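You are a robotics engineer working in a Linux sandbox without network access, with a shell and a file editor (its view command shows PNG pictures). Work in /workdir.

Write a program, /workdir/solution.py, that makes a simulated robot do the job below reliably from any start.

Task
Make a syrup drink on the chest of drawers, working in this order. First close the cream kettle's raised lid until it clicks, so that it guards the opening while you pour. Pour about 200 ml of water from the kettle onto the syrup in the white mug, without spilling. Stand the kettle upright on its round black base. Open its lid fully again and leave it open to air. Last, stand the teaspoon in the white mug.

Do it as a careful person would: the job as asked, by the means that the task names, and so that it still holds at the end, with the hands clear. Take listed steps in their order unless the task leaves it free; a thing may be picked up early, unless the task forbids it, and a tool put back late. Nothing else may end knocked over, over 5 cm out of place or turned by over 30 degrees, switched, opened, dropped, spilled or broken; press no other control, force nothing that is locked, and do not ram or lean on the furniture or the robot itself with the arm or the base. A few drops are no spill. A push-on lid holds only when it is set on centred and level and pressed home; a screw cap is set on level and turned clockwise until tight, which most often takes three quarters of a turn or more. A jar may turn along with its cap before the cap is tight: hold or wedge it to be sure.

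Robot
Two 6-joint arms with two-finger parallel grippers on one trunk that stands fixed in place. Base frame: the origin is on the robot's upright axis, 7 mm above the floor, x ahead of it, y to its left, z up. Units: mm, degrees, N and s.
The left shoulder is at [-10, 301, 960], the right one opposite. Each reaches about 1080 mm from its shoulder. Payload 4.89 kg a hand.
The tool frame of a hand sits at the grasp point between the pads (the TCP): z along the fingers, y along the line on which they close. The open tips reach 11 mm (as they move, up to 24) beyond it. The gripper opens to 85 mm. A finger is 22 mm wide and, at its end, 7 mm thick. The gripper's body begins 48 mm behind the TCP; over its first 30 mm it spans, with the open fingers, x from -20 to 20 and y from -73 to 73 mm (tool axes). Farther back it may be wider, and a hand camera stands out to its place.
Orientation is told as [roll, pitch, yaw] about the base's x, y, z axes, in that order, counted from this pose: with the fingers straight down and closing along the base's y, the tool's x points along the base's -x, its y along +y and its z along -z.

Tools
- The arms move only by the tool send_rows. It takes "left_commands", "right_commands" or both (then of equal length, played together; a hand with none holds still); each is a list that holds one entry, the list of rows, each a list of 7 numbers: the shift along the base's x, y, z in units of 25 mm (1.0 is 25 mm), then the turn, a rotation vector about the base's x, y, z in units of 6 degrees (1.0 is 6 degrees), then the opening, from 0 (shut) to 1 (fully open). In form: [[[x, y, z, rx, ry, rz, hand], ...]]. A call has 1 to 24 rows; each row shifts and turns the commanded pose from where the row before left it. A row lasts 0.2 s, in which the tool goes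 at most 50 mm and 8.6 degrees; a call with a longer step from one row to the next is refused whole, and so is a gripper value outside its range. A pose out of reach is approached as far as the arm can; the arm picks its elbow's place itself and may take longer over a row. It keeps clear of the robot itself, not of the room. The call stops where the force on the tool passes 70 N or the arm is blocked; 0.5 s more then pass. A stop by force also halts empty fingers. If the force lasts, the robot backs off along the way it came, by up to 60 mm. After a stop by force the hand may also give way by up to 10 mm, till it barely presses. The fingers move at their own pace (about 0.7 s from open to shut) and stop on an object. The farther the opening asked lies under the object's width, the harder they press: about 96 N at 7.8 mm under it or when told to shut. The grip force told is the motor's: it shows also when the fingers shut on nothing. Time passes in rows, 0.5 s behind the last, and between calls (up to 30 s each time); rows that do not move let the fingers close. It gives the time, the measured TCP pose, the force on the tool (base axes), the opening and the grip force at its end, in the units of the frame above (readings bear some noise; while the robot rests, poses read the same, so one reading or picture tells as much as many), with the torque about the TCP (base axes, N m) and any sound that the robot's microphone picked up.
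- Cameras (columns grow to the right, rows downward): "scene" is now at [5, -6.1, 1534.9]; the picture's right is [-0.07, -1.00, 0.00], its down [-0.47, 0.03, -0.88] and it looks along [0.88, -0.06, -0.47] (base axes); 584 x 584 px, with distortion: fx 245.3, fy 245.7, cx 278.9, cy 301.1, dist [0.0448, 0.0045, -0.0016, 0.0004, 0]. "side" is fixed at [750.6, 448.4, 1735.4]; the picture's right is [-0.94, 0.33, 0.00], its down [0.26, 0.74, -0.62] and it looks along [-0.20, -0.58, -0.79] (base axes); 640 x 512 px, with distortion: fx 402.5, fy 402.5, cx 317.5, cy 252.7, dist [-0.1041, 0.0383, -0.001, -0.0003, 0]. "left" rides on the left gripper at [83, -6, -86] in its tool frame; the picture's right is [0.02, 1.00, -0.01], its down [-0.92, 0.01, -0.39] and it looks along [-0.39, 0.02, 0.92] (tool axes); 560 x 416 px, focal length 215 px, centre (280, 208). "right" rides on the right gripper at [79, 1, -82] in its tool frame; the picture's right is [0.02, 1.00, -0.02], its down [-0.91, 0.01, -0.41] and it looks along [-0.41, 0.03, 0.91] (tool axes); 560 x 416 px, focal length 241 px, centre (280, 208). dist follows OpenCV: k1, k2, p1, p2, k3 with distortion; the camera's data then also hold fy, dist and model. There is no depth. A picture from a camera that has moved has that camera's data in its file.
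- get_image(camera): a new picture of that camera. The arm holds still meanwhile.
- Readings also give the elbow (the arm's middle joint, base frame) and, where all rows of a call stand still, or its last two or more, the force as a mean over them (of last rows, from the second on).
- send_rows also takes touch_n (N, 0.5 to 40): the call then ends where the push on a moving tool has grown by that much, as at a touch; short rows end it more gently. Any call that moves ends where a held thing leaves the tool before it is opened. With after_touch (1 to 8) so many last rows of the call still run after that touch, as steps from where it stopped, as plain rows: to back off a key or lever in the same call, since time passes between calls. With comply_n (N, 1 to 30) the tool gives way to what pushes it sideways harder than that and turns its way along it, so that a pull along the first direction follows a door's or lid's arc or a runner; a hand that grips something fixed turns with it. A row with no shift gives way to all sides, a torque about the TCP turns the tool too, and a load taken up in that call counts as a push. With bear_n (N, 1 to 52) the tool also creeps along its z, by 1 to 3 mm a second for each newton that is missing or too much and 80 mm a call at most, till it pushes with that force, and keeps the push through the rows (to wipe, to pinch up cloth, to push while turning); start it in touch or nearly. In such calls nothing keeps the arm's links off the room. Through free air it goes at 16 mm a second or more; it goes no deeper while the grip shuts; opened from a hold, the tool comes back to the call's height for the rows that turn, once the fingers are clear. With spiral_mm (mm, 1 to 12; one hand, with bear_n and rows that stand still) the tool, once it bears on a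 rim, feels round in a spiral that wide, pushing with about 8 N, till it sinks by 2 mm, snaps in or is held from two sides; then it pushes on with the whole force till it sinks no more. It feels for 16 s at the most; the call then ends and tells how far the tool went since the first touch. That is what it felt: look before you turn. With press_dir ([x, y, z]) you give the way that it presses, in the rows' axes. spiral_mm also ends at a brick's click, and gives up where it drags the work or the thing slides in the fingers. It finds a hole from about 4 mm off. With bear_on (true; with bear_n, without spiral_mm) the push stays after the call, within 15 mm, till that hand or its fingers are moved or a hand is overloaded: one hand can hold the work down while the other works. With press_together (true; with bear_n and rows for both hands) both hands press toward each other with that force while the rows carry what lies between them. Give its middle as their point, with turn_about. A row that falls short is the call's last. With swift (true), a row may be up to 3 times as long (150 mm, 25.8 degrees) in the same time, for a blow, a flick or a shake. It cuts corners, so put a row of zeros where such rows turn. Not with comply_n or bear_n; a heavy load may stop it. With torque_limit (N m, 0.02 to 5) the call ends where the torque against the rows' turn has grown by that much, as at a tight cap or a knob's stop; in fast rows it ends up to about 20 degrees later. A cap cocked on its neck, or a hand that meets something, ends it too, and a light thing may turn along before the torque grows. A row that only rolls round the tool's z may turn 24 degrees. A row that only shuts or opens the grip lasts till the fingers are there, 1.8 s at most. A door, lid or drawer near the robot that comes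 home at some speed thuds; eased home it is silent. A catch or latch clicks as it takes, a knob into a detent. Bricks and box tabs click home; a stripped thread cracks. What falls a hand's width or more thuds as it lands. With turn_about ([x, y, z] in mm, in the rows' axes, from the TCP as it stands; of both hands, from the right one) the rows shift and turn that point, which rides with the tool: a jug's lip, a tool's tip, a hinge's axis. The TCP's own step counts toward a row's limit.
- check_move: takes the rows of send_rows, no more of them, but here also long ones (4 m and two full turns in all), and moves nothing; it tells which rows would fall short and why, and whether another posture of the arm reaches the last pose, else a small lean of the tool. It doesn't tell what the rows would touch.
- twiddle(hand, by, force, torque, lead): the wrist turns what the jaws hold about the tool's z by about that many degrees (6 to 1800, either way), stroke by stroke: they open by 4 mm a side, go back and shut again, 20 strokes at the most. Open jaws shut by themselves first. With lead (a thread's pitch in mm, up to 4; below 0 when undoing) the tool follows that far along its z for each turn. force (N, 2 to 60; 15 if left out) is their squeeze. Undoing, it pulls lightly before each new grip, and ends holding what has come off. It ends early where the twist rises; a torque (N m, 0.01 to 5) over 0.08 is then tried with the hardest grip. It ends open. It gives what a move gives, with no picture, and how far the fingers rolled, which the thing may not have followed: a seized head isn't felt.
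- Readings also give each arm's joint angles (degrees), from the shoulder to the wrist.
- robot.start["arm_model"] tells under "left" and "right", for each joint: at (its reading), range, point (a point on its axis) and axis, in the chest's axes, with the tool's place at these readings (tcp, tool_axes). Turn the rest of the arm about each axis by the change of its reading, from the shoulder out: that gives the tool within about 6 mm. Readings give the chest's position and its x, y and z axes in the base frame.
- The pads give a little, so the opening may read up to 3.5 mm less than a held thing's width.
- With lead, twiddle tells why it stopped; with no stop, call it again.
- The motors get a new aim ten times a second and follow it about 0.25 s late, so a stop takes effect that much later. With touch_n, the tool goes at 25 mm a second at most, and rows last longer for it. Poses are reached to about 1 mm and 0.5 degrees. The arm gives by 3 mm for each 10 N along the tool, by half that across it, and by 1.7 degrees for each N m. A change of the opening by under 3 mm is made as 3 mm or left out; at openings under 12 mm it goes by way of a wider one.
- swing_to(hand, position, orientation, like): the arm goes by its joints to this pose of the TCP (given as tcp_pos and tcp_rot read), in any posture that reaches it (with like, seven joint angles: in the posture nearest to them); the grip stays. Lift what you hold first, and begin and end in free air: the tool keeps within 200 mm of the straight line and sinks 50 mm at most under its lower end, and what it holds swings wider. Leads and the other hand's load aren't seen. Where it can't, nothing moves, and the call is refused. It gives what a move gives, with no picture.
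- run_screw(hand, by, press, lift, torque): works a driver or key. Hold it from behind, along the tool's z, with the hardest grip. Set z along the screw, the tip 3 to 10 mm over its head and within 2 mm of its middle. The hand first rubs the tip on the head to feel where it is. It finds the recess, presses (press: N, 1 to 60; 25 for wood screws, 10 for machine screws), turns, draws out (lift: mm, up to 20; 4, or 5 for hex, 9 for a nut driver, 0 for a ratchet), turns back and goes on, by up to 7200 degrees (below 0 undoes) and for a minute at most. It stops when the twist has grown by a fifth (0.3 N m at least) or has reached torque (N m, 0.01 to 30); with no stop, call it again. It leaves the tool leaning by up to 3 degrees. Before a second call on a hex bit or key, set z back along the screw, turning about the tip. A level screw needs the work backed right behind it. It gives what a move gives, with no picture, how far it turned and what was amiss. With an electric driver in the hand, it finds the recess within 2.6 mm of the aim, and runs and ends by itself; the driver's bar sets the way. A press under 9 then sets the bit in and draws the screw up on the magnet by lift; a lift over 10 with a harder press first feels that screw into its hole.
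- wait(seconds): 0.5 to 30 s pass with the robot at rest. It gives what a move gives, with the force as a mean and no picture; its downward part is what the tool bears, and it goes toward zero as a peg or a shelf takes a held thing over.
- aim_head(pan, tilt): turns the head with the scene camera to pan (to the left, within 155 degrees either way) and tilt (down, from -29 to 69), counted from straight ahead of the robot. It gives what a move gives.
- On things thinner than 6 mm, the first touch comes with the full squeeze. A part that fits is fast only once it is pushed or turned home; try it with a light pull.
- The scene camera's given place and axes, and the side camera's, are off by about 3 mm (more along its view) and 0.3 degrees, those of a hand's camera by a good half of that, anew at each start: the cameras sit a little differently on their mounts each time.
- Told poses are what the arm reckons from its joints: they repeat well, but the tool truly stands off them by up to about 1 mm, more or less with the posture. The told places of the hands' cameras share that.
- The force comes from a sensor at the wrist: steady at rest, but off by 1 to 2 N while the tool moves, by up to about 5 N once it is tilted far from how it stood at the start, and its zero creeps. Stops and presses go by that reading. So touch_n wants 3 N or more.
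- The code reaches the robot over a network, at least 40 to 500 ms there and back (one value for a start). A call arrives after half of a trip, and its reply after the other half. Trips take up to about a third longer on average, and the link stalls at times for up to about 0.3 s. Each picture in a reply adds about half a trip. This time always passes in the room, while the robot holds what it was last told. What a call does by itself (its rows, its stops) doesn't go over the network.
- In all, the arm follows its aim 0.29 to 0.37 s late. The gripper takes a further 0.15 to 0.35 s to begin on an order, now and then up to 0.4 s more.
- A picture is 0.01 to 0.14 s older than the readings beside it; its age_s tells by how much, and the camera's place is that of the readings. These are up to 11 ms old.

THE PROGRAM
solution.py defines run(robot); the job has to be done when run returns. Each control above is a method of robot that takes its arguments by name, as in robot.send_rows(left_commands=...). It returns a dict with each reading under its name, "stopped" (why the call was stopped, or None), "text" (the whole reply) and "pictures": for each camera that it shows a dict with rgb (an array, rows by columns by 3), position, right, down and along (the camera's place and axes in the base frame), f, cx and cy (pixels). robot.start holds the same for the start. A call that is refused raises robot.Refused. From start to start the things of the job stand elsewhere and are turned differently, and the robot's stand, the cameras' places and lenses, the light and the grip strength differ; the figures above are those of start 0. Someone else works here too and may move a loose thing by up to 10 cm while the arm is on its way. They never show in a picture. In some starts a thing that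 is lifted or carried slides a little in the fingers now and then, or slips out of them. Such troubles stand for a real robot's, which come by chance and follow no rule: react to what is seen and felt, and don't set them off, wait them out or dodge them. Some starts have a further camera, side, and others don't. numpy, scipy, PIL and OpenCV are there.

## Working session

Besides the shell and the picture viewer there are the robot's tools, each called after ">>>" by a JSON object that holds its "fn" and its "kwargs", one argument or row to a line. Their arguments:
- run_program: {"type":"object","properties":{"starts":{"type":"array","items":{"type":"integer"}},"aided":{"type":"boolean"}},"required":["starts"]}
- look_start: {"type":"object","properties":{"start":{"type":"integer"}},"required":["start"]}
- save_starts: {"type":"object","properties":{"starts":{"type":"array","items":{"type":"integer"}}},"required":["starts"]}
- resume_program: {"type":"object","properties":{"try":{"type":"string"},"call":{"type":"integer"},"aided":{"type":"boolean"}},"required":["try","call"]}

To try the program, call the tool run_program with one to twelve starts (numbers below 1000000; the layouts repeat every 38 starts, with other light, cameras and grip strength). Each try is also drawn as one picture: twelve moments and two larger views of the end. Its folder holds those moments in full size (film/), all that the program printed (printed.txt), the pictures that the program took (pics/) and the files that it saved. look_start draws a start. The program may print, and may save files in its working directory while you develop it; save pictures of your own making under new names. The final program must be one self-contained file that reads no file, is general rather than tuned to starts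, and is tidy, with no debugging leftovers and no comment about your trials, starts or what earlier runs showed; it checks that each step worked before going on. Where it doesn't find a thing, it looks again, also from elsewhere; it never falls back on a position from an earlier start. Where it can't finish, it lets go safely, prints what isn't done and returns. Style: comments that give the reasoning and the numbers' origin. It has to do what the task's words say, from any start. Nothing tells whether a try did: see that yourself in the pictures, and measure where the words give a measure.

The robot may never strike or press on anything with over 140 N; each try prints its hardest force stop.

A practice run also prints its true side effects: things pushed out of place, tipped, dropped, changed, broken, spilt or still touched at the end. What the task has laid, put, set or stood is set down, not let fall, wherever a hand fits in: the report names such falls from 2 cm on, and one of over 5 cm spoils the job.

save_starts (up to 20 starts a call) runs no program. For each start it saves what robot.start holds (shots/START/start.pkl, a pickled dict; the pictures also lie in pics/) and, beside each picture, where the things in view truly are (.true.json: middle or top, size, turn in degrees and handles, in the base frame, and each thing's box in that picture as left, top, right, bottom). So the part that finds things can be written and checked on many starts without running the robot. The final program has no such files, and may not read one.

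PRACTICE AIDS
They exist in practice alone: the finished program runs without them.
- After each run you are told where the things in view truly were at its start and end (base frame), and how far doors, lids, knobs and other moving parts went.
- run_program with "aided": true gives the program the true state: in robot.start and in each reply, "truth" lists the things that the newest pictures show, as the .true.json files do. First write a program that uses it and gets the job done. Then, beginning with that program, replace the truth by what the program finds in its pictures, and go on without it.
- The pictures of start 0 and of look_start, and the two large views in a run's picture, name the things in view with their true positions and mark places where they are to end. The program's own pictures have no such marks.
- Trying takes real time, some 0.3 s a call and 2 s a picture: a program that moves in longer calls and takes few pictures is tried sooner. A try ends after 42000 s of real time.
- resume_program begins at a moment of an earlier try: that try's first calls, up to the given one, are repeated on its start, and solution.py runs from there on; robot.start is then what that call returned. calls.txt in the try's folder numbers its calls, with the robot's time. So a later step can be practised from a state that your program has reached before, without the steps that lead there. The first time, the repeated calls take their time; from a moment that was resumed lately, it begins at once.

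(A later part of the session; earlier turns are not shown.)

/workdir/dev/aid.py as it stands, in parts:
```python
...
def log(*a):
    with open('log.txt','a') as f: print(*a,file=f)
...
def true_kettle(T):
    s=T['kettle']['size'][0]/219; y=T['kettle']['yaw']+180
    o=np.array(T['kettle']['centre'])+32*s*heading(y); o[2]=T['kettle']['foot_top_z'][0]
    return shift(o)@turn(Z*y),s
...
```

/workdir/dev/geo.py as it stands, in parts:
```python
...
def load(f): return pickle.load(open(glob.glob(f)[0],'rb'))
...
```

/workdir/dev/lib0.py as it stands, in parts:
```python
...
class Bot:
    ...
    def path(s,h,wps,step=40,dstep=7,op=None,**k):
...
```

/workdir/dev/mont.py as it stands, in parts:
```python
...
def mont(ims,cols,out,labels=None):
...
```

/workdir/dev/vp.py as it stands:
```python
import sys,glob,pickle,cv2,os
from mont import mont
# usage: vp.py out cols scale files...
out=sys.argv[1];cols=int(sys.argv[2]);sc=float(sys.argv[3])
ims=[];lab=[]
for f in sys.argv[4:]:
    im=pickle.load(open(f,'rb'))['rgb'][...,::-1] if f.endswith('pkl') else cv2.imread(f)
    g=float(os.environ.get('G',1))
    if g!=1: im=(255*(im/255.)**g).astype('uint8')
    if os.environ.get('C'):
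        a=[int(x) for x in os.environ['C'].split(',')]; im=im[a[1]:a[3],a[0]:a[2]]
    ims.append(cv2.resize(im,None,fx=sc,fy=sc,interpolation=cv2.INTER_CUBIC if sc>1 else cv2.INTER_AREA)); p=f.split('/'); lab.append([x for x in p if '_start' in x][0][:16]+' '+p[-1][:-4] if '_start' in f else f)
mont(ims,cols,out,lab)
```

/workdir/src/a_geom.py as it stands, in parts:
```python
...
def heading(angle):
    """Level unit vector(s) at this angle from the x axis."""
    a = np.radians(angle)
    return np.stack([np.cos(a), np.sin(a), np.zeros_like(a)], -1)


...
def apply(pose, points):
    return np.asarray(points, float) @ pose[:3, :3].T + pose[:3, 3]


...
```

```bash
cd /workdir && cat dev/mont.py; python3 - <<'E'
import re
s=open('dev/vp.py').read()
s=s.replace("im=pickle.load(open(f,'rb'))['rgb'][...,::-1] if f.endswith('pkl') else cv2.imread(f)","im=pickle.load(open(f,'rb'))['rgb'] if f.endswith('pkl') else cv2.imread(f)[...,::-1]\n    if im.ndim<3: im=cv2.imdecode(im,1)\n    im=im[...,::-1].copy()")
open('dev/vp.py','w').write(s)
E
ls runs/008_start38; cat runs/008_start38/log.txt; grep -l -i -E "leant|short|stopp" runs/008_*/log.txt; python3 dev/vp.py /tmp/a.png 3 1 runs/008_start38/*.pkl
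```

```text
import sys,cv2,numpy as np
def mont(ims,cols,out,labels=None):
    h=max(i.shape[0] for i in ims);w=max(i.shape[1] for i in ims)
    rows=(len(ims)+cols-1)//cols
    M=np.zeros((rows*h,cols*w,3),np.uint8)
    for k,i in enumerate(ims):
        i=i.copy()
        if i.ndim==2: i=cv2.cvtColor(i,cv2.COLOR_GRAY2BGR)
        if labels: cv2.putText(i,str(labels[k]),(3,15),0,0.5,(0,255,255),1)
        M[k//cols*h:k//cols*h+i.shape[0],k%cols*w:k%cols*w+i.shape[1]]=i
    cv2.imwrite(out,M)
calls.txt
film
film.png
log.txt
p004_scene_park.pkl
p005_left_park.pkl
p006_right_park.pkl
p008_left_A.pkl
p010_left_B.pkl
p012_left_spoon.pkl
p014_right_A.pkl
p016_right_B.pkl
p018_right_knob.pkl
p021_right_handle.pkl
p023_left_mug.pkl
pics
printed.txt
solution.py
  #1 3.4 l [419.9, 400.0, 1259.7] F [-0.6, -0.3, -0.6] [0.05, -0.08, 0.0] g 85.1
  #2 5.0 r [400.0, -350.7, 1259.9] F [-0.3, -0.4, -0.6] [0.08, -0.05, 0.02] g 85.1
  #7 12.4 l [689.0, 162.9, 1167.3] F [-0.3, 0.3, 0.2] [-0.06, -0.03, 0.0] g 85.1
  #9 15.8 l [679.0, -67.1, 1156.9] F [0.3, -0.5, 0.3] [0.04, 0.06, 0.01] g 85.1
  #11 19.4 l [829.7, 129.1, 1071.3] F [0.0, 0.2, 0.4] [-0.04, 0.0, -0.01] g 85.1
  #13 23.1 r [679.7, -297.7, 1167.2] F [-0.6, -0.2, -0.5] [0.02, -0.11, 0.01] g 85.1
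  #15 26.7 r [609.6, -367.8, 1067.3] F [3.1, -0.8, 5.0] [0.11, 0.81, 0.12] g 85.1
  #17 31.5 r [687.9, -408.0, 1060.2] F [4.3, -2.0, 8.1] [-0.54, 1.01, 0.63] g 50.5
  #19 36.3 r [609.0, -397.8, 1027.2] F [4.2, -1.4, 5.7] [0.09, 0.96, 0.2] g 50.5
  #20 38.5 r [665.5, -404.3, 931.7] F [3.7, -2.3, 6.6] [0.18, 0.95, 0.34] g 55.1
[-13.7  42.3 131.5 251.7  84.1  -4.5]
  #22 41.2 l [769.8, 9.8, 1063.2] F [-0.1, 0.0, -0.5] [0.0, 0.0, 0.0] g 85.1
```

View /tmp/a.png

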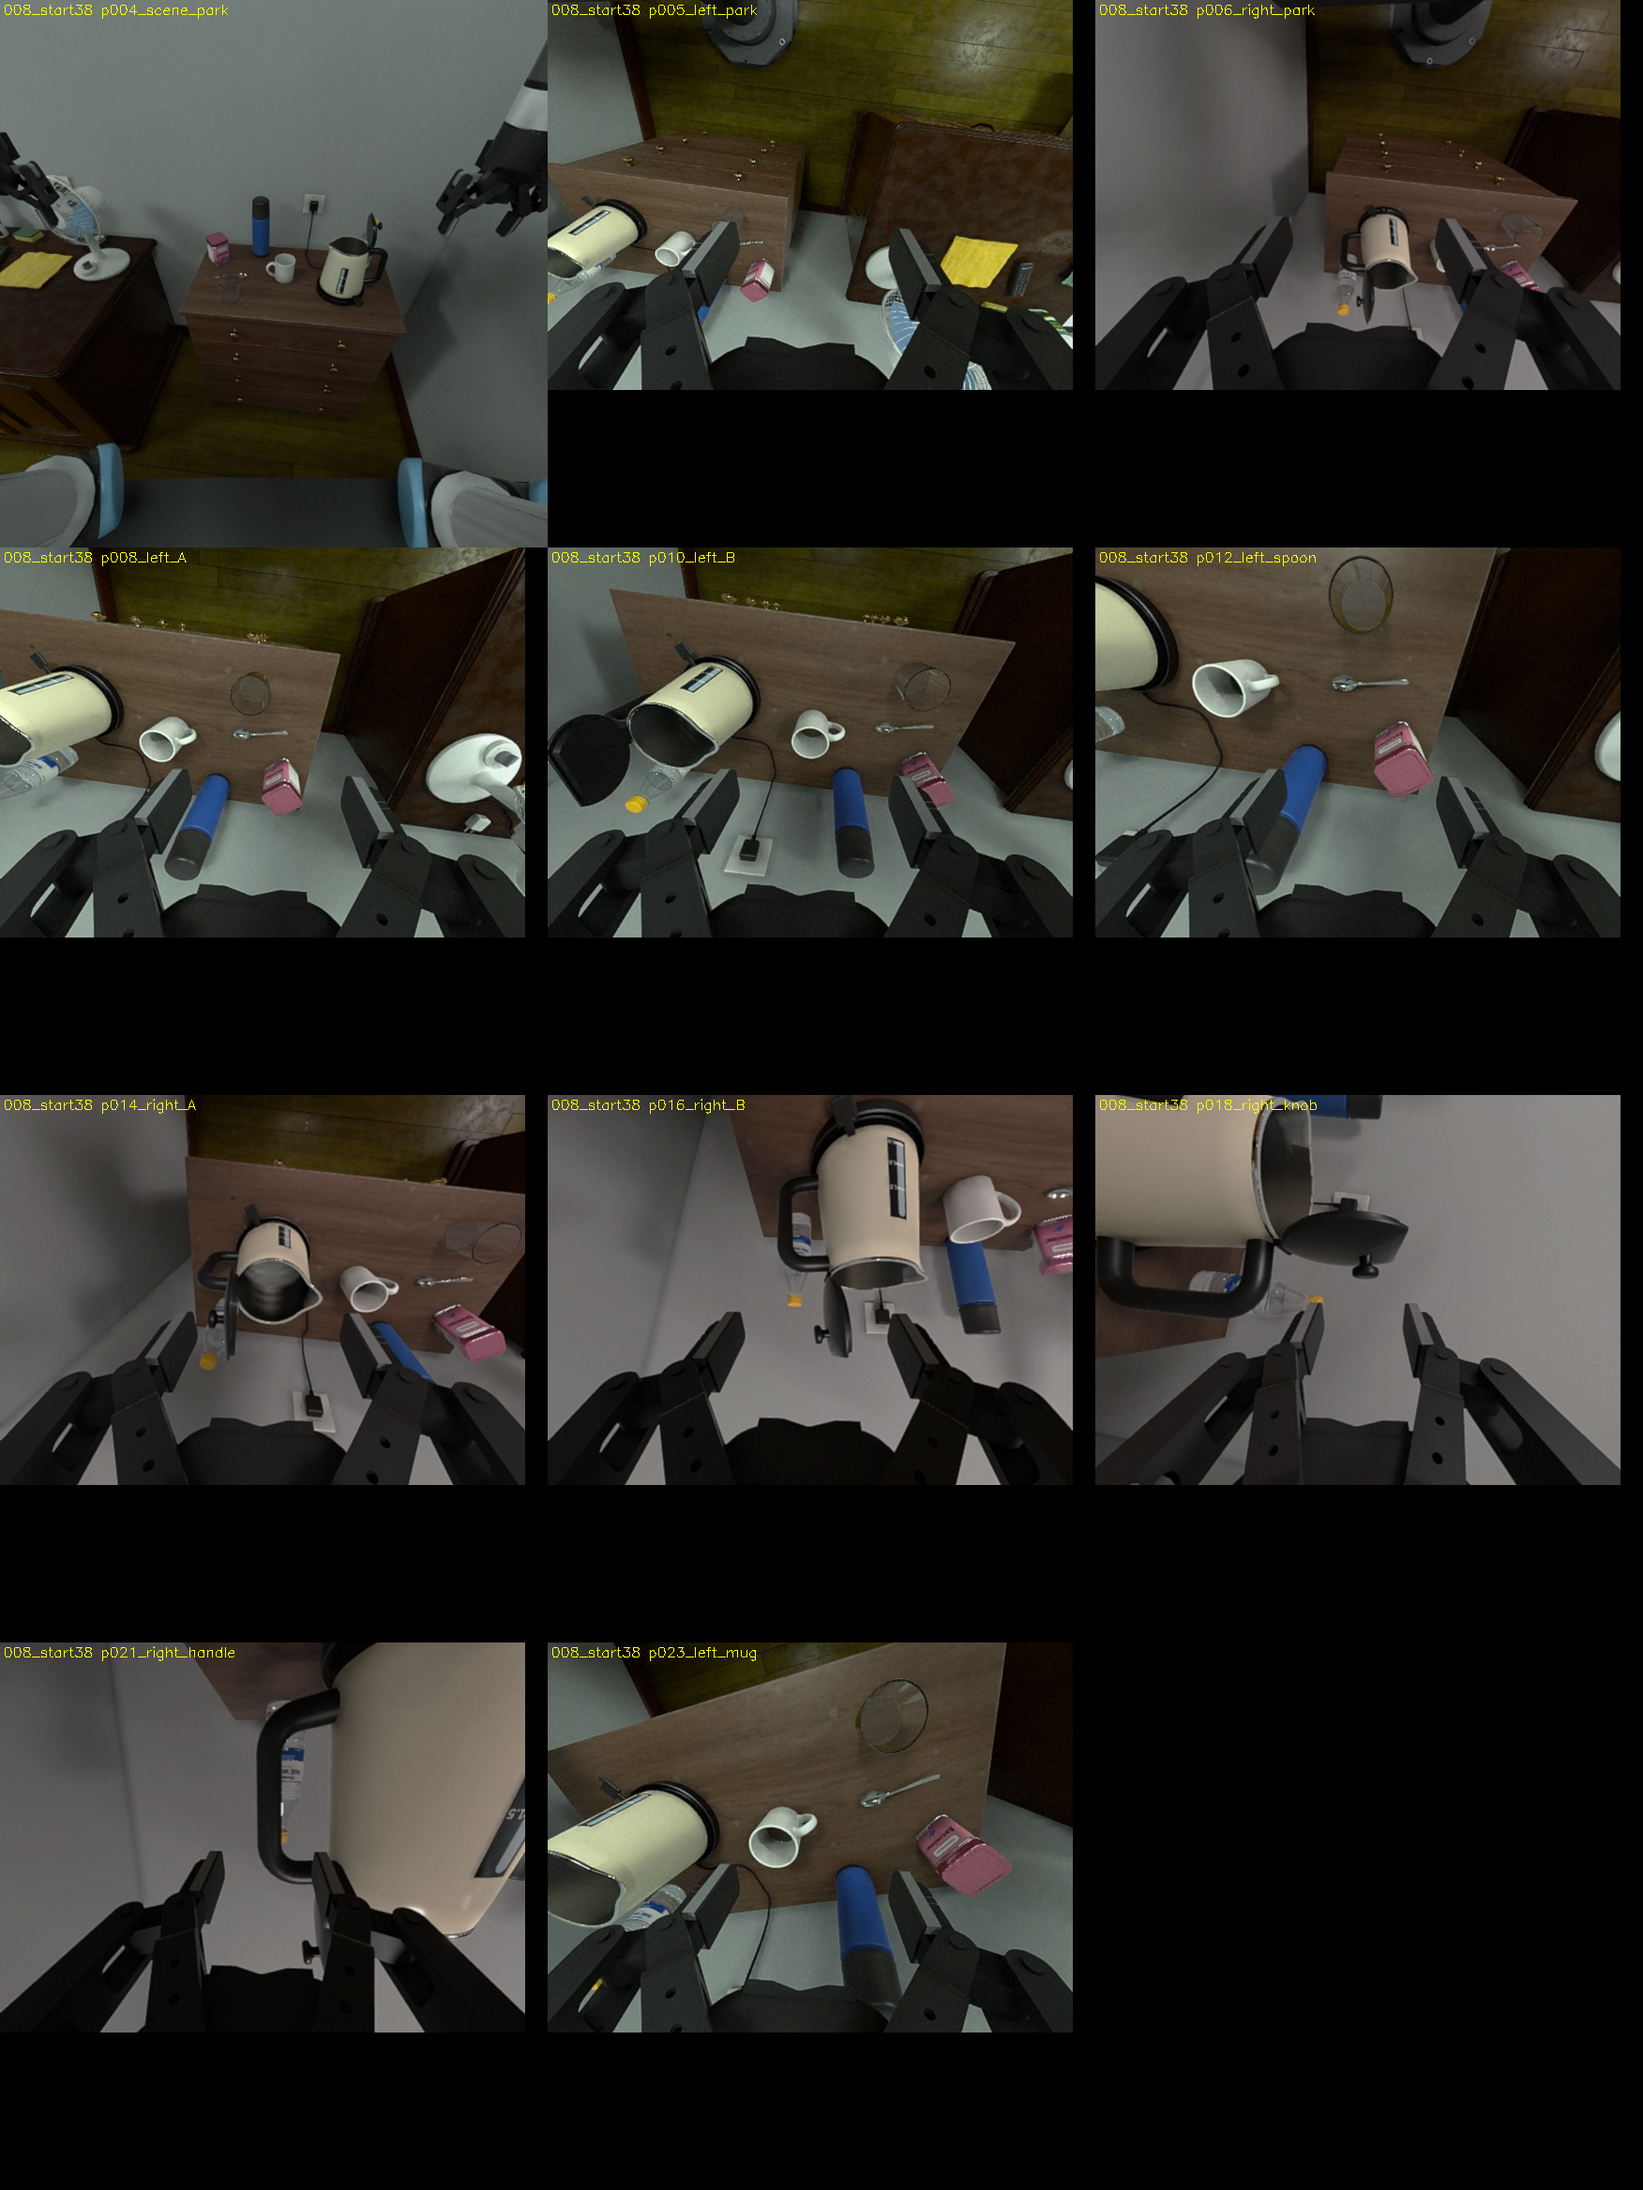

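```bash
cd /workdir && C=0,0,560,330 python3 dev/vp.py /tmp/a.png 3 1 runs/008_start*/*left_B.pkl; C=100,150,480,400 python3 dev/vp.py /tmp/b.png 4 1 runs/008_start*/*scene_park.pkl
```

```text
(no output)
```

View /tmp/a.png

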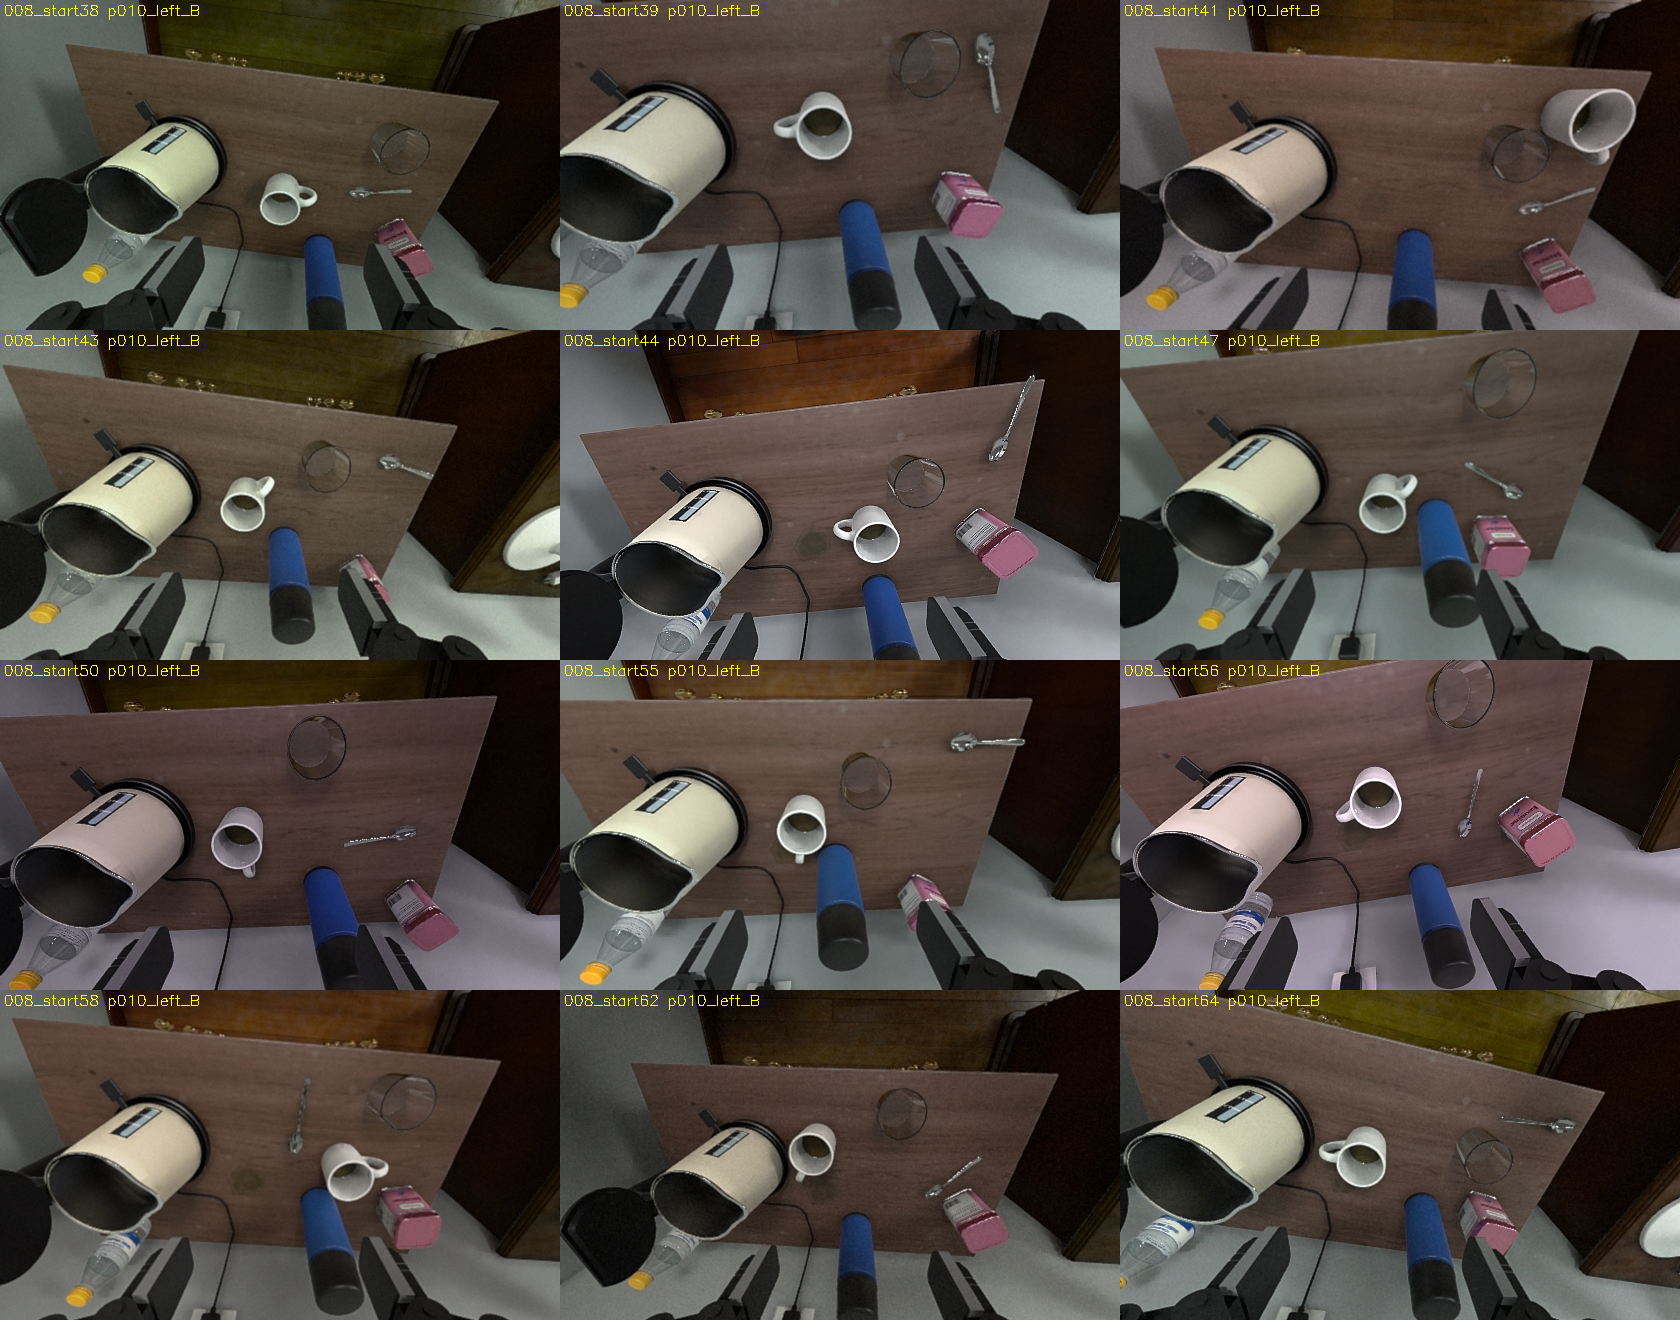

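View /tmp/b.png

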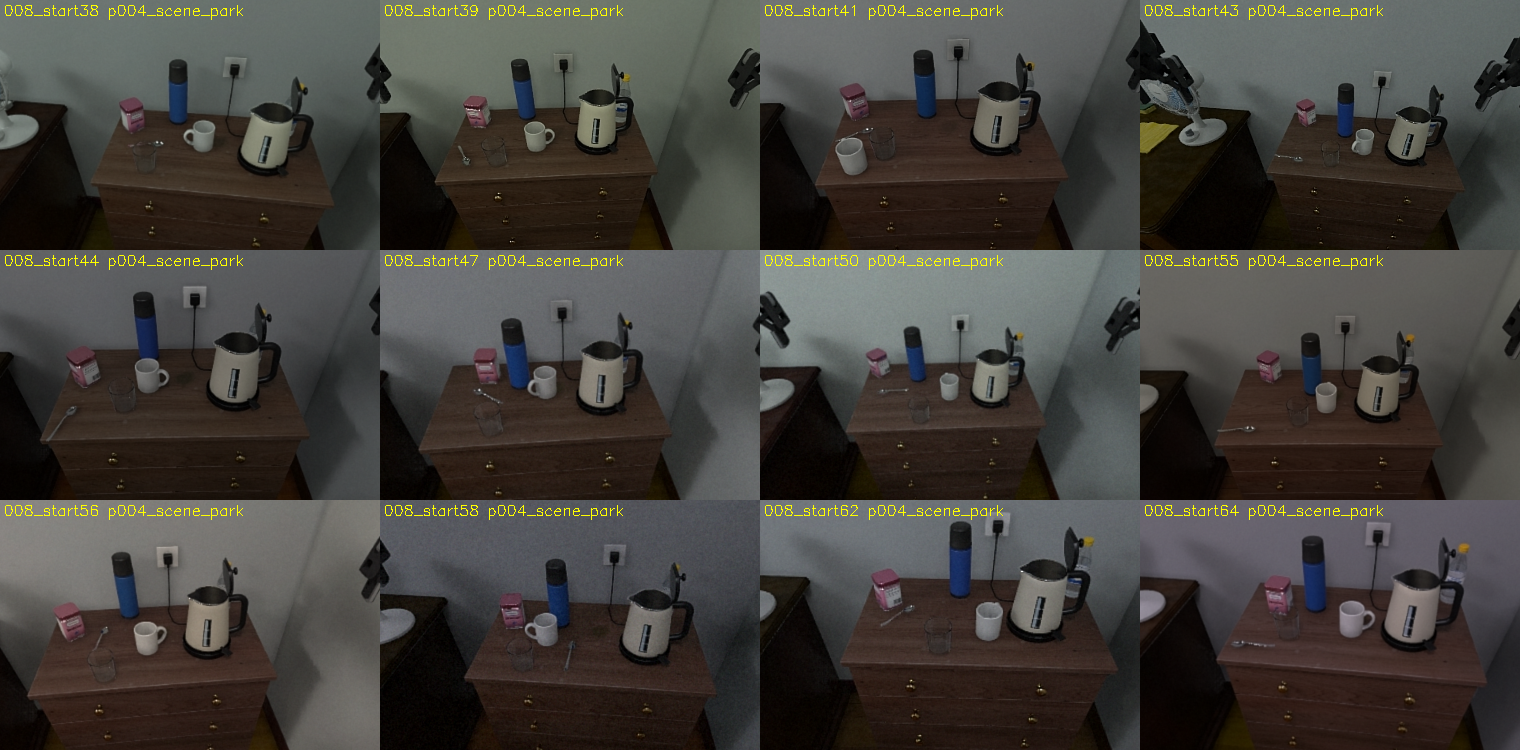

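```bash
cd /workdir && python3 - <<'E'
import pickle,glob,numpy as np
np.set_printoptions(precision=3,suppress=True,linewidth=200)
for d in sorted(glob.glob('runs/008*')):
    p=pickle.load(open(glob.glob(d+'/*left_B.pkl')[0],'rb')); T=p['truth']
    if d.endswith('38'):
        print({k:v for k,v in p.items() if k not in('rgb','truth','read')})
        for t in T.values(): print(t)
        print(list(T))
    print(d[-2:],*[T[n]['size'] for n in sorted(T)])
E
G=0.7 C=180,100,400,300 python3 dev/vp.py /tmp/a.png 3 2.5 runs/008_start{39,44,56}/*right_A.pkl; G=0.7 C=180,0,400,300 python3 dev/vp.py /tmp/b.png 3 2.5 runs/008_start{39,44,56}/*right_B.pkl; python3 -c "
import cv2,numpy as np
cv2.imwrite('/tmp/a.png',np.vstack([cv2.imread('/tmp/a.png'),cv2.imread('/tmp/b.png')]))"
```

```text
{'position': array([ 596.5,  -61.5, 1233.1]), 'right': array([ 0.004,  0.998, -0.071]), 'down': array([0.851, 0.034, 0.524]), 'along': array([ 0.525, -0.062, -0.849]), 'f': 224.7, 'cx': 280.0, 'cy': 208.0, 'age_s': 0.027, 'cam': 'left', 't': None}
{'name': 'kettle lid', 'centre': [755.0, -349.0, 1036.0], 'handles': [[752.0, -369.0, 1054.0]], 'moves': 'turns', 'axis': [0.99, -0.12, 0.0], 'pivot': [753.0, -357.0, 980.0], 'now': 82.0, 'shut_open': [0.0, 82.0]}
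{'name': 'kettle', 'centre': [757.0, -328.0, 881.0], 'size': [213.0, 152.0, 190.0], 'yaw': -97.0, 'tilt': 0, 'foot_top_z': [786.0, 977.0], 'handles': [[746.0, -418.0, 896.0]]}
{'name': 'mug', 'centre': [827.0, -72.0, 817.0], 'size': [113.0, 76.0, 92.0], 'yaw': 98.0, 'tilt': 0, 'foot_top_z': [771.0, 863.0], 'handles': [[819.0, -20.0, 825.0]]}
{'name': 'kettle base', 'centre': [760.0, -297.0, 782.0], 'size': [175.0, 175.0, 22.0], 'yaw': -97.0, 'tilt': 0, 'foot_top_z': [771.0, 793.0]}
{'name': 'teaspoon', 'centre': [830.0, 129.0, 778.0], 'size': [136.0, 28.0, 14.0], 'yaw': -89.0, 'tilt': 0, 'foot_top_z': [771.0, 785.0], 'handles': [[829.0, 147.0, 777.0]]}
{'name': 'tumbler', 'centre': [716.0, 117.0, 816.0], 'size': [78.0, 76.0, 89.0], 'yaw': -88.0, 'tilt': 0, 'foot_top_z': [771.0, 860.0]}
{'name': 'flask cup', 'centre': [992.0, 5.0, 996.0], 'size': [72.0, 70.0, 64.0], 'yaw': -47.0, 'tilt': 0, 'foot_top_z': [964.0, 1029.0]}
{'name': 'lid', 'centre': [947.0, 186.0, 875.0], 'size': [79.0, 79.0, 18.0], 'yaw': -55.0, 'tilt': 0, 'foot_top_z': [866.0, 884.0]}
{'name': 'tea tin', 'centre': [947.0, 186.0, 826.0], 'size': [72.0, 72.0, 110.0], 'yaw': -55.0, 'tilt': 0, 'foot_top_z': [771.0, 881.0]}
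{'name': 'vacuum flask', 'centre': [992.0, 5.0, 894.0], 'size': [74.0, 74.0, 246.0], 'yaw': -47.0, 'tilt': 0, 'foot_top_z': [771.0, 1017.0]}
{'name': 'kettle base plug', 'centre': [1033.0, -210.0, 985.0], 'size': [35.0, 39.0, 42.0], 'yaw': -97.0, 'tilt': 90, 'foot_top_z': [965.0, 1004.0]}
{'name': 'kettle switch', 'centre': [661.0, -340.0, 808.0], 'handles': [[656.0, -342.0, 812.0]], 'moves': 'turns', 'axis': [0.39, -0.92, 0.0], 'pivot': [695.0, -325.0, 808.0], 'now': 0.0, 'shut_open': [0.0, 14.0]}
['kettle lid', 'kettle', 'mug', 'kettle base', 'teaspoon', 'tumbler', 'flask cup', 'lid', 'tea tin', 'vacuum flask', 'kettle base plug', 'kettle switch']Traceback (most recent call last):
  File "<stdin>", line 9, in <module>
KeyError: 'size'
```

View /tmp/a.png

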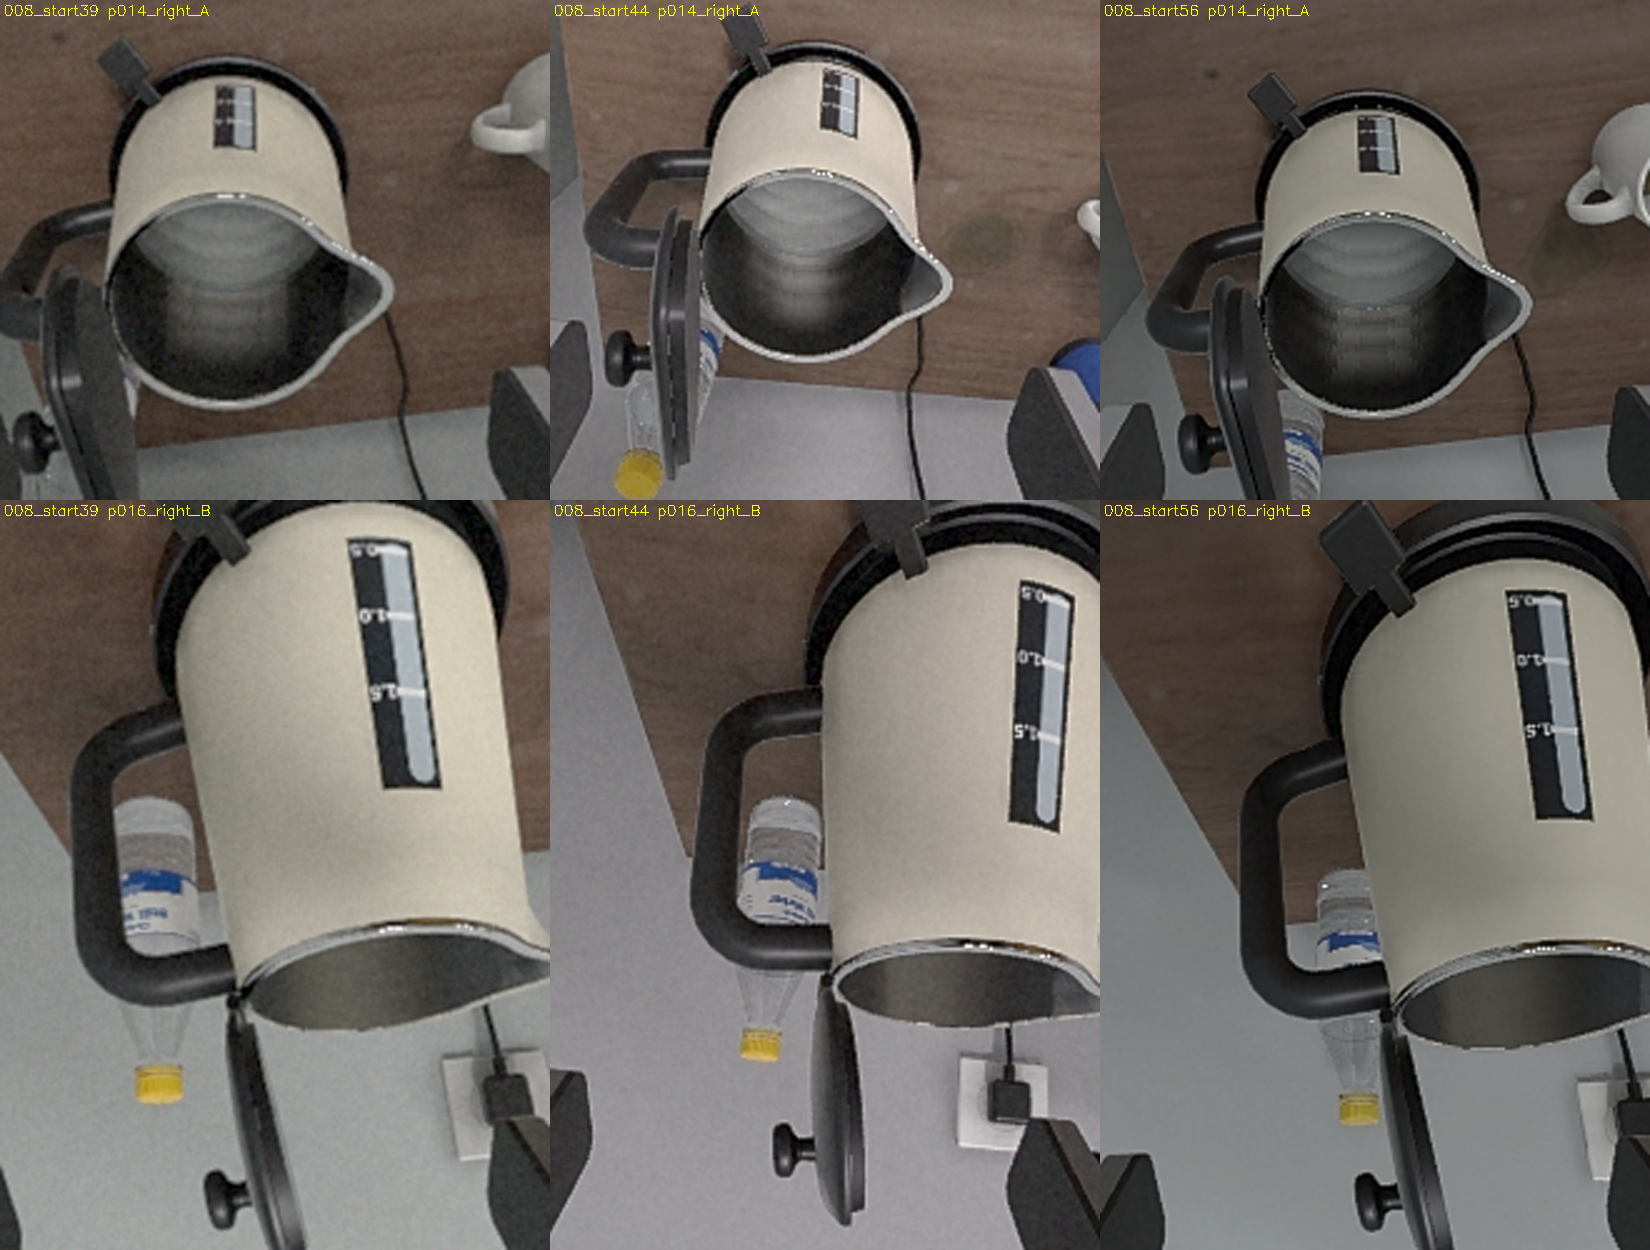

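```bash
cd /workdir && cat > dev/D.py <<'E'
# dev loader: all src + helpers
import glob,pickle,sys,os,time
sys.path.insert(0,'/workdir/dev')
from mont import mont
for _f in sorted(glob.glob('/workdir/src/*.py')): exec(compile(open(_f).read(),_f,'exec'))
exec(open('/workdir/dev/aid.py').read())
def P(f):
    p=pickle.load(open(sorted(glob.glob(f if f[0]=='/' else '/workdir/'+f))[0],'rb'))
    if p['rgb'].ndim<3: p['rgb']=cv2.imdecode(p['rgb'],1)
    return p
R8=sorted(glob.glob('/workdir/runs/008*'))
E
python3 - <<'E'
exec(open('/workdir/dev/D.py').read())
np.set_printoptions(precision=1)
for d in R8:
    T=P(d+'/*left_mug.pkl')['truth']; K,s=true_kettle(T)
    print(d[-2:],round(s,3),*[np.array(T[n]['size'])/s for n in ('kettle base','mug','teaspoon','tumbler','vacuum flask')],T['kettle lid']['now'],apply(np.linalg.inv(K),T['kettle lid']['pivot'])/s,apply(np.linalg.inv(K),T['kettle base']['centre'])/s)
print(list(T)); print({k:v for k,v in P(d+'/*scene*.pkl').items() if k not in('rgb','truth','read')}); print(P(d+'/*scene*.pkl')['read'])
E
```

```text
38 0.973 [179.9 179.9  22.6] [116.2  78.1  94.6] [139.8  28.8  14.4] [80.2 78.1 91.5] [ 76.1  76.1 252.9] 82.0 [-62.1   0.4 199.5] [ 0.   0.8 -4.1]
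39 1.014 [179.5 179.5  22.7] [116.4  77.9  94.7] [140.1  28.6  13.8] [79.9 77.9 91.7] [ 76.   76.  253.5] 82.0 [-62.6  -0.4 199.3] [-1.4 -0.6 -4.9]
41 1.0 [179. 179.  23.] [116.  78.  95.] [140.  29.  14.] [80. 78. 92.] [ 76.  76. 253.] 82.0 [-62.   0. 199.] [ 0.  -0.1 -4. ]
43 1.014 [179.5 179.5  22.7] [116.4  77.9  94.7] [140.1  28.6  13.8] [79.9 77.9 91.7] [ 76.   76.  253.5] 82.0 [-61.7  -0.2 198.3] [-0.2 -0.6 -4.9]
44 1.0 [179. 179.  23.] [116.  78.  95.] [140.  29.  14.] [80. 78. 92.] [ 76.  76. 253.] 82.0 [-62.   -0.5 198. ] [-1.   0.5 -5. ]
47 1.0 [179. 179.  23.] [116.  78.  95.] [140.  29.  14.] [80. 78. 92.] [ 76.  76. 253.] 82.0 [-62.1  -0.4 199. ] [-0.9 -0.7 -5. ]
50 0.982 [179.3 179.3  23.4] [116.1  77.4  94.7] [139.5  28.5  14.3] [79.5 77.4 91.7] [ 76.4  76.4 252.6] 82.0 [-62.6   0.  198.6] [-1.4  1.  -5.1]
55 0.973 [178.9 178.9  22.6] [116.2  78.1  94.6] [139.8  28.8  14.4] [80.2 78.1 91.5] [ 76.1  76.1 252.9] 82.0 [-61.8   0.  199.5] [-0.1  0.  -4.1]
56 1.018 [179.7 179.7  22.6] [115.9  77.6  95.3] [139.5  28.5  13.7] [79.5 77.6 92.3] [ 75.6  75.6 253.4] 82.0 [-61.6   0.1 198.4] [-0.4 -0.4 -4.9]
58 1.0 [179. 179.  23.] [116.  78.  95.] [140.  29.  14.] [80. 78. 92.] [ 76.  76. 253.] 82.0 [-62.1  -0.6 198. ] [ 0.1 -0.2 -5. ]
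62 1.018 [179.7 179.7  22.6] [115.9  78.6  95.3] [139.5  28.5  13.7] [80.5 78.6 92.3] [ 76.6  76.6 253.4] 82.0 [-61.5  -0.  199.4] [ 0.4  0.1 -4.9]
64 1.027 [180.1 180.1  23.4] [115.8  77.9  95.4] [140.2  29.2  14.6] [79.8 77.9 92.5] [ 75.9  75.9 254. ] 82.0 [-62.4   0.2 199.5] [-0.7  0.9 -4.9]
['kettle lid', 'kettle', 'mug', 'kettle base', 'teaspoon', 'flask cup', 'lid', 'tumbler', 'vacuum flask', 'tea tin', 'kettle base plug', 'kettle switch', 'water bottle', 'kettle base cord', 'top chest drawer']
{'position': array([  -2.5,   -0.1, 1513.3]), 'right': array([-0., -1.,  0.]), 'down': array([-0.7,  0. , -0.7]), 'along': array([ 0.7, -0. , -0.7]), 'f': 300.2, 'cx': 294.0, 'cy': 288.3, 'fy': 300.5, 'dist': array([ 0.1, -0. ,  0. ,  0. ,  0. ]), 'model': 'radial', 'age_s': 0.027, 'cam': 'scene', 't': None}
{'stopped': None, 't': 5.2, 'left_tcp_pos': [419.9, 399.8, 1259.8], 'left_tcp_rot': [0.0, 0.0, 0.0], 'left_force': [-0.1, -0.6, 0.0], 'left_wrist_torque': [0.07, -0.03, -0.01], 'left_finger_gap': 85.2, 'left_gripper_force': 0.1, 'left_joint angles': [-18.6, -18.1, 0.0, 87.5, 69.4, 90.0, -18.6], 'left_elbow': [-63.0, 370.9, 1364.0], 'right_tcp_pos': [399.5, -350.5, 1260.1], 'right_tcp_rot': [0.1, 0.0, 0.0], 'right_force': [-0.4, 0.3, 0.8], 'right_wrist_torque': [-0.07, -0.04, 0.01], 'right_finger_gap': 85.2, 'right_gripper_force': 0.1, 'right_joint angles': [-11.2, -20.0, 0.0, 88.6, 68.6, 89.9, -11.2], 'right_elbow': [-80.9, -385.0, 1358.9], 'chest position': [0.0, 0.0, 959.9], 'chest axes': [[1.0, 0.0, 0.0], [0.0, 1.0, 0.0], [0.0, 0.0, 1.0]], 'head pan, tilt': [-0.1, 42.0]}
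```

```bash
cd /workdir && cat > src/c_view.py <<'E'
# ---------------------------------------------------------------------------
# Pictures. A thing is first searched for by trying its pattern at many places,
# then measured by fitting its outline to the edges in all views at once.
# ---------------------------------------------------------------------------

class View:
    """A picture with its camera, and what of the robot stands in its way."""

    def __init__(self, picture, balls, tool=None, opening=0.0):
        self.eye = np.array(picture["position"], float)
        self.axes = np.array([picture["right"], picture["down"], picture["along"]], float)
        self.focal = np.array([picture["f"], picture.get("fy", picture["f"])])
        self.centre = np.array([picture["cx"], picture["cy"]]) - 0.5  # as array indices
        self.lens = picture.get("dist", np.zeros(5))
        self.rgb = np.asarray(picture["rgb"], np.float32)
        self.grey = cv2.GaussianBlur(self.rgb.mean(axis=2), (0, 0), 0.6)
        # Differences of logarithms depend neither on the light nor on the colour cast.
        self.tone = np.log(cv2.GaussianBlur(self.rgb, (0, 0), 0.6) + 8)
        self.light = self.tone.mean(axis=2)
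        self.balls, self.tool, self.opening = balls, tool, opening
        # The stated errors of the cameras' places (mm) and axes (radians).
        self.doubt = (3.0, 0.005) if tool is None else (1.7, 0.003)

    def depth(self, points):
        return (points - self.eye) @ self.axes[2]

    def project(self, points):
        local = (points - self.eye) @ self.axes.T
        x, y = np.moveaxis(local[..., :2] / np.maximum(local[..., 2:], 1.0), -1, 0)
        k1, k2, p1, p2, k3 = self.lens
        r = np.minimum(x * x + y * y, 4.0)
        gain = 1 + r * (k1 + r * (k2 + r * k3)) + 2 * p1 * y + 2 * p2 * x
        return np.stack([x * gain + p2 * r, y * gain + p1 * r], -1) * self.focal + self.centre

    def sample(self, image, pixels):
        pixels = np.clip(pixels, -1e4, 1e4).astype(np.float32)
        return cv2.remap(image, pixels, None, cv2.INTER_LINEAR, borderMode=cv2.BORDER_REPLICATE)
E
python3 - <<'E'
exec(open('/workdir/dev/D.py').read())
def grid(im,ar,br,k,g=10):
    im=(255*np.clip(im/im.max(),0,1)**.7).astype('uint8')[...,::-1].copy(); ov=im.copy()
    for x in range(int(np.ceil(ar[0]/g))*g,int(ar[1]),g):
        X_=int((x-ar[0])*k); cv2.line(ov,(X_,0),(X_,9999),(0,255,0) if x%50 else (0,0,255),1)
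        if x%(2*g)==0:
            for o in(im,ov): cv2.putText(o,str(x),(X_-10,im.shape[0]-5),0,0.4,(0,255,255))
    for y in range(int(np.ceil(br[0]/g))*g,int(br[1]),g):
        Y_=int((br[1]-y)*k); cv2.line(ov,(0,Y_),(9999,Y_),(0,255,0) if y%50 else (0,0,255),1)
        if y%(2*g)==0:
            for o in(im,ov): cv2.putText(o,str(y),(0,Y_+4),0,0.4,(0,255,255))
    return cv2.addWeighted(im,.75,ov,.25,0)
k=4
def avg(tag,f,ar,br):
    A,B=np.meshgrid(np.arange(*ar,1/k),np.arange(br[1],br[0],-1/k)); L=f(A,B); o=0
    for d in R8:
        p=P(d+f'/*{tag}.pkl'); K,s=true_kettle(p['truth']); v=View(p,None); o=o+v.sample(v.rgb,v.project(apply(K,L*s)))
    return grid(o,ar,br,k)
a=avg('right_A',lambda A,B:np.stack([A,B,A*0+194.5],-1),(-75,95),(-70,70))
def cone(A,B):
    r=78-(B-15)*(78-58)/(194-15); return heading(A)*r[...,None]+B[...,None]*Z
b=avg('right_B',cone,(40,140),(0,205))
c=avg('right_knob',lambda A,B:np.stack([A,A*0,B],-1),(-140,-20),(130,320))
mont([a],1,'/tmp/a.png'); h=820
cv2.imwrite('/tmp/a.png',np.hstack([np.vstack([i,np.zeros((h-i.shape[0],i.shape[1],3),'uint8')]) for i in(a,b,c)]))
E
```

```text
(no output)
```

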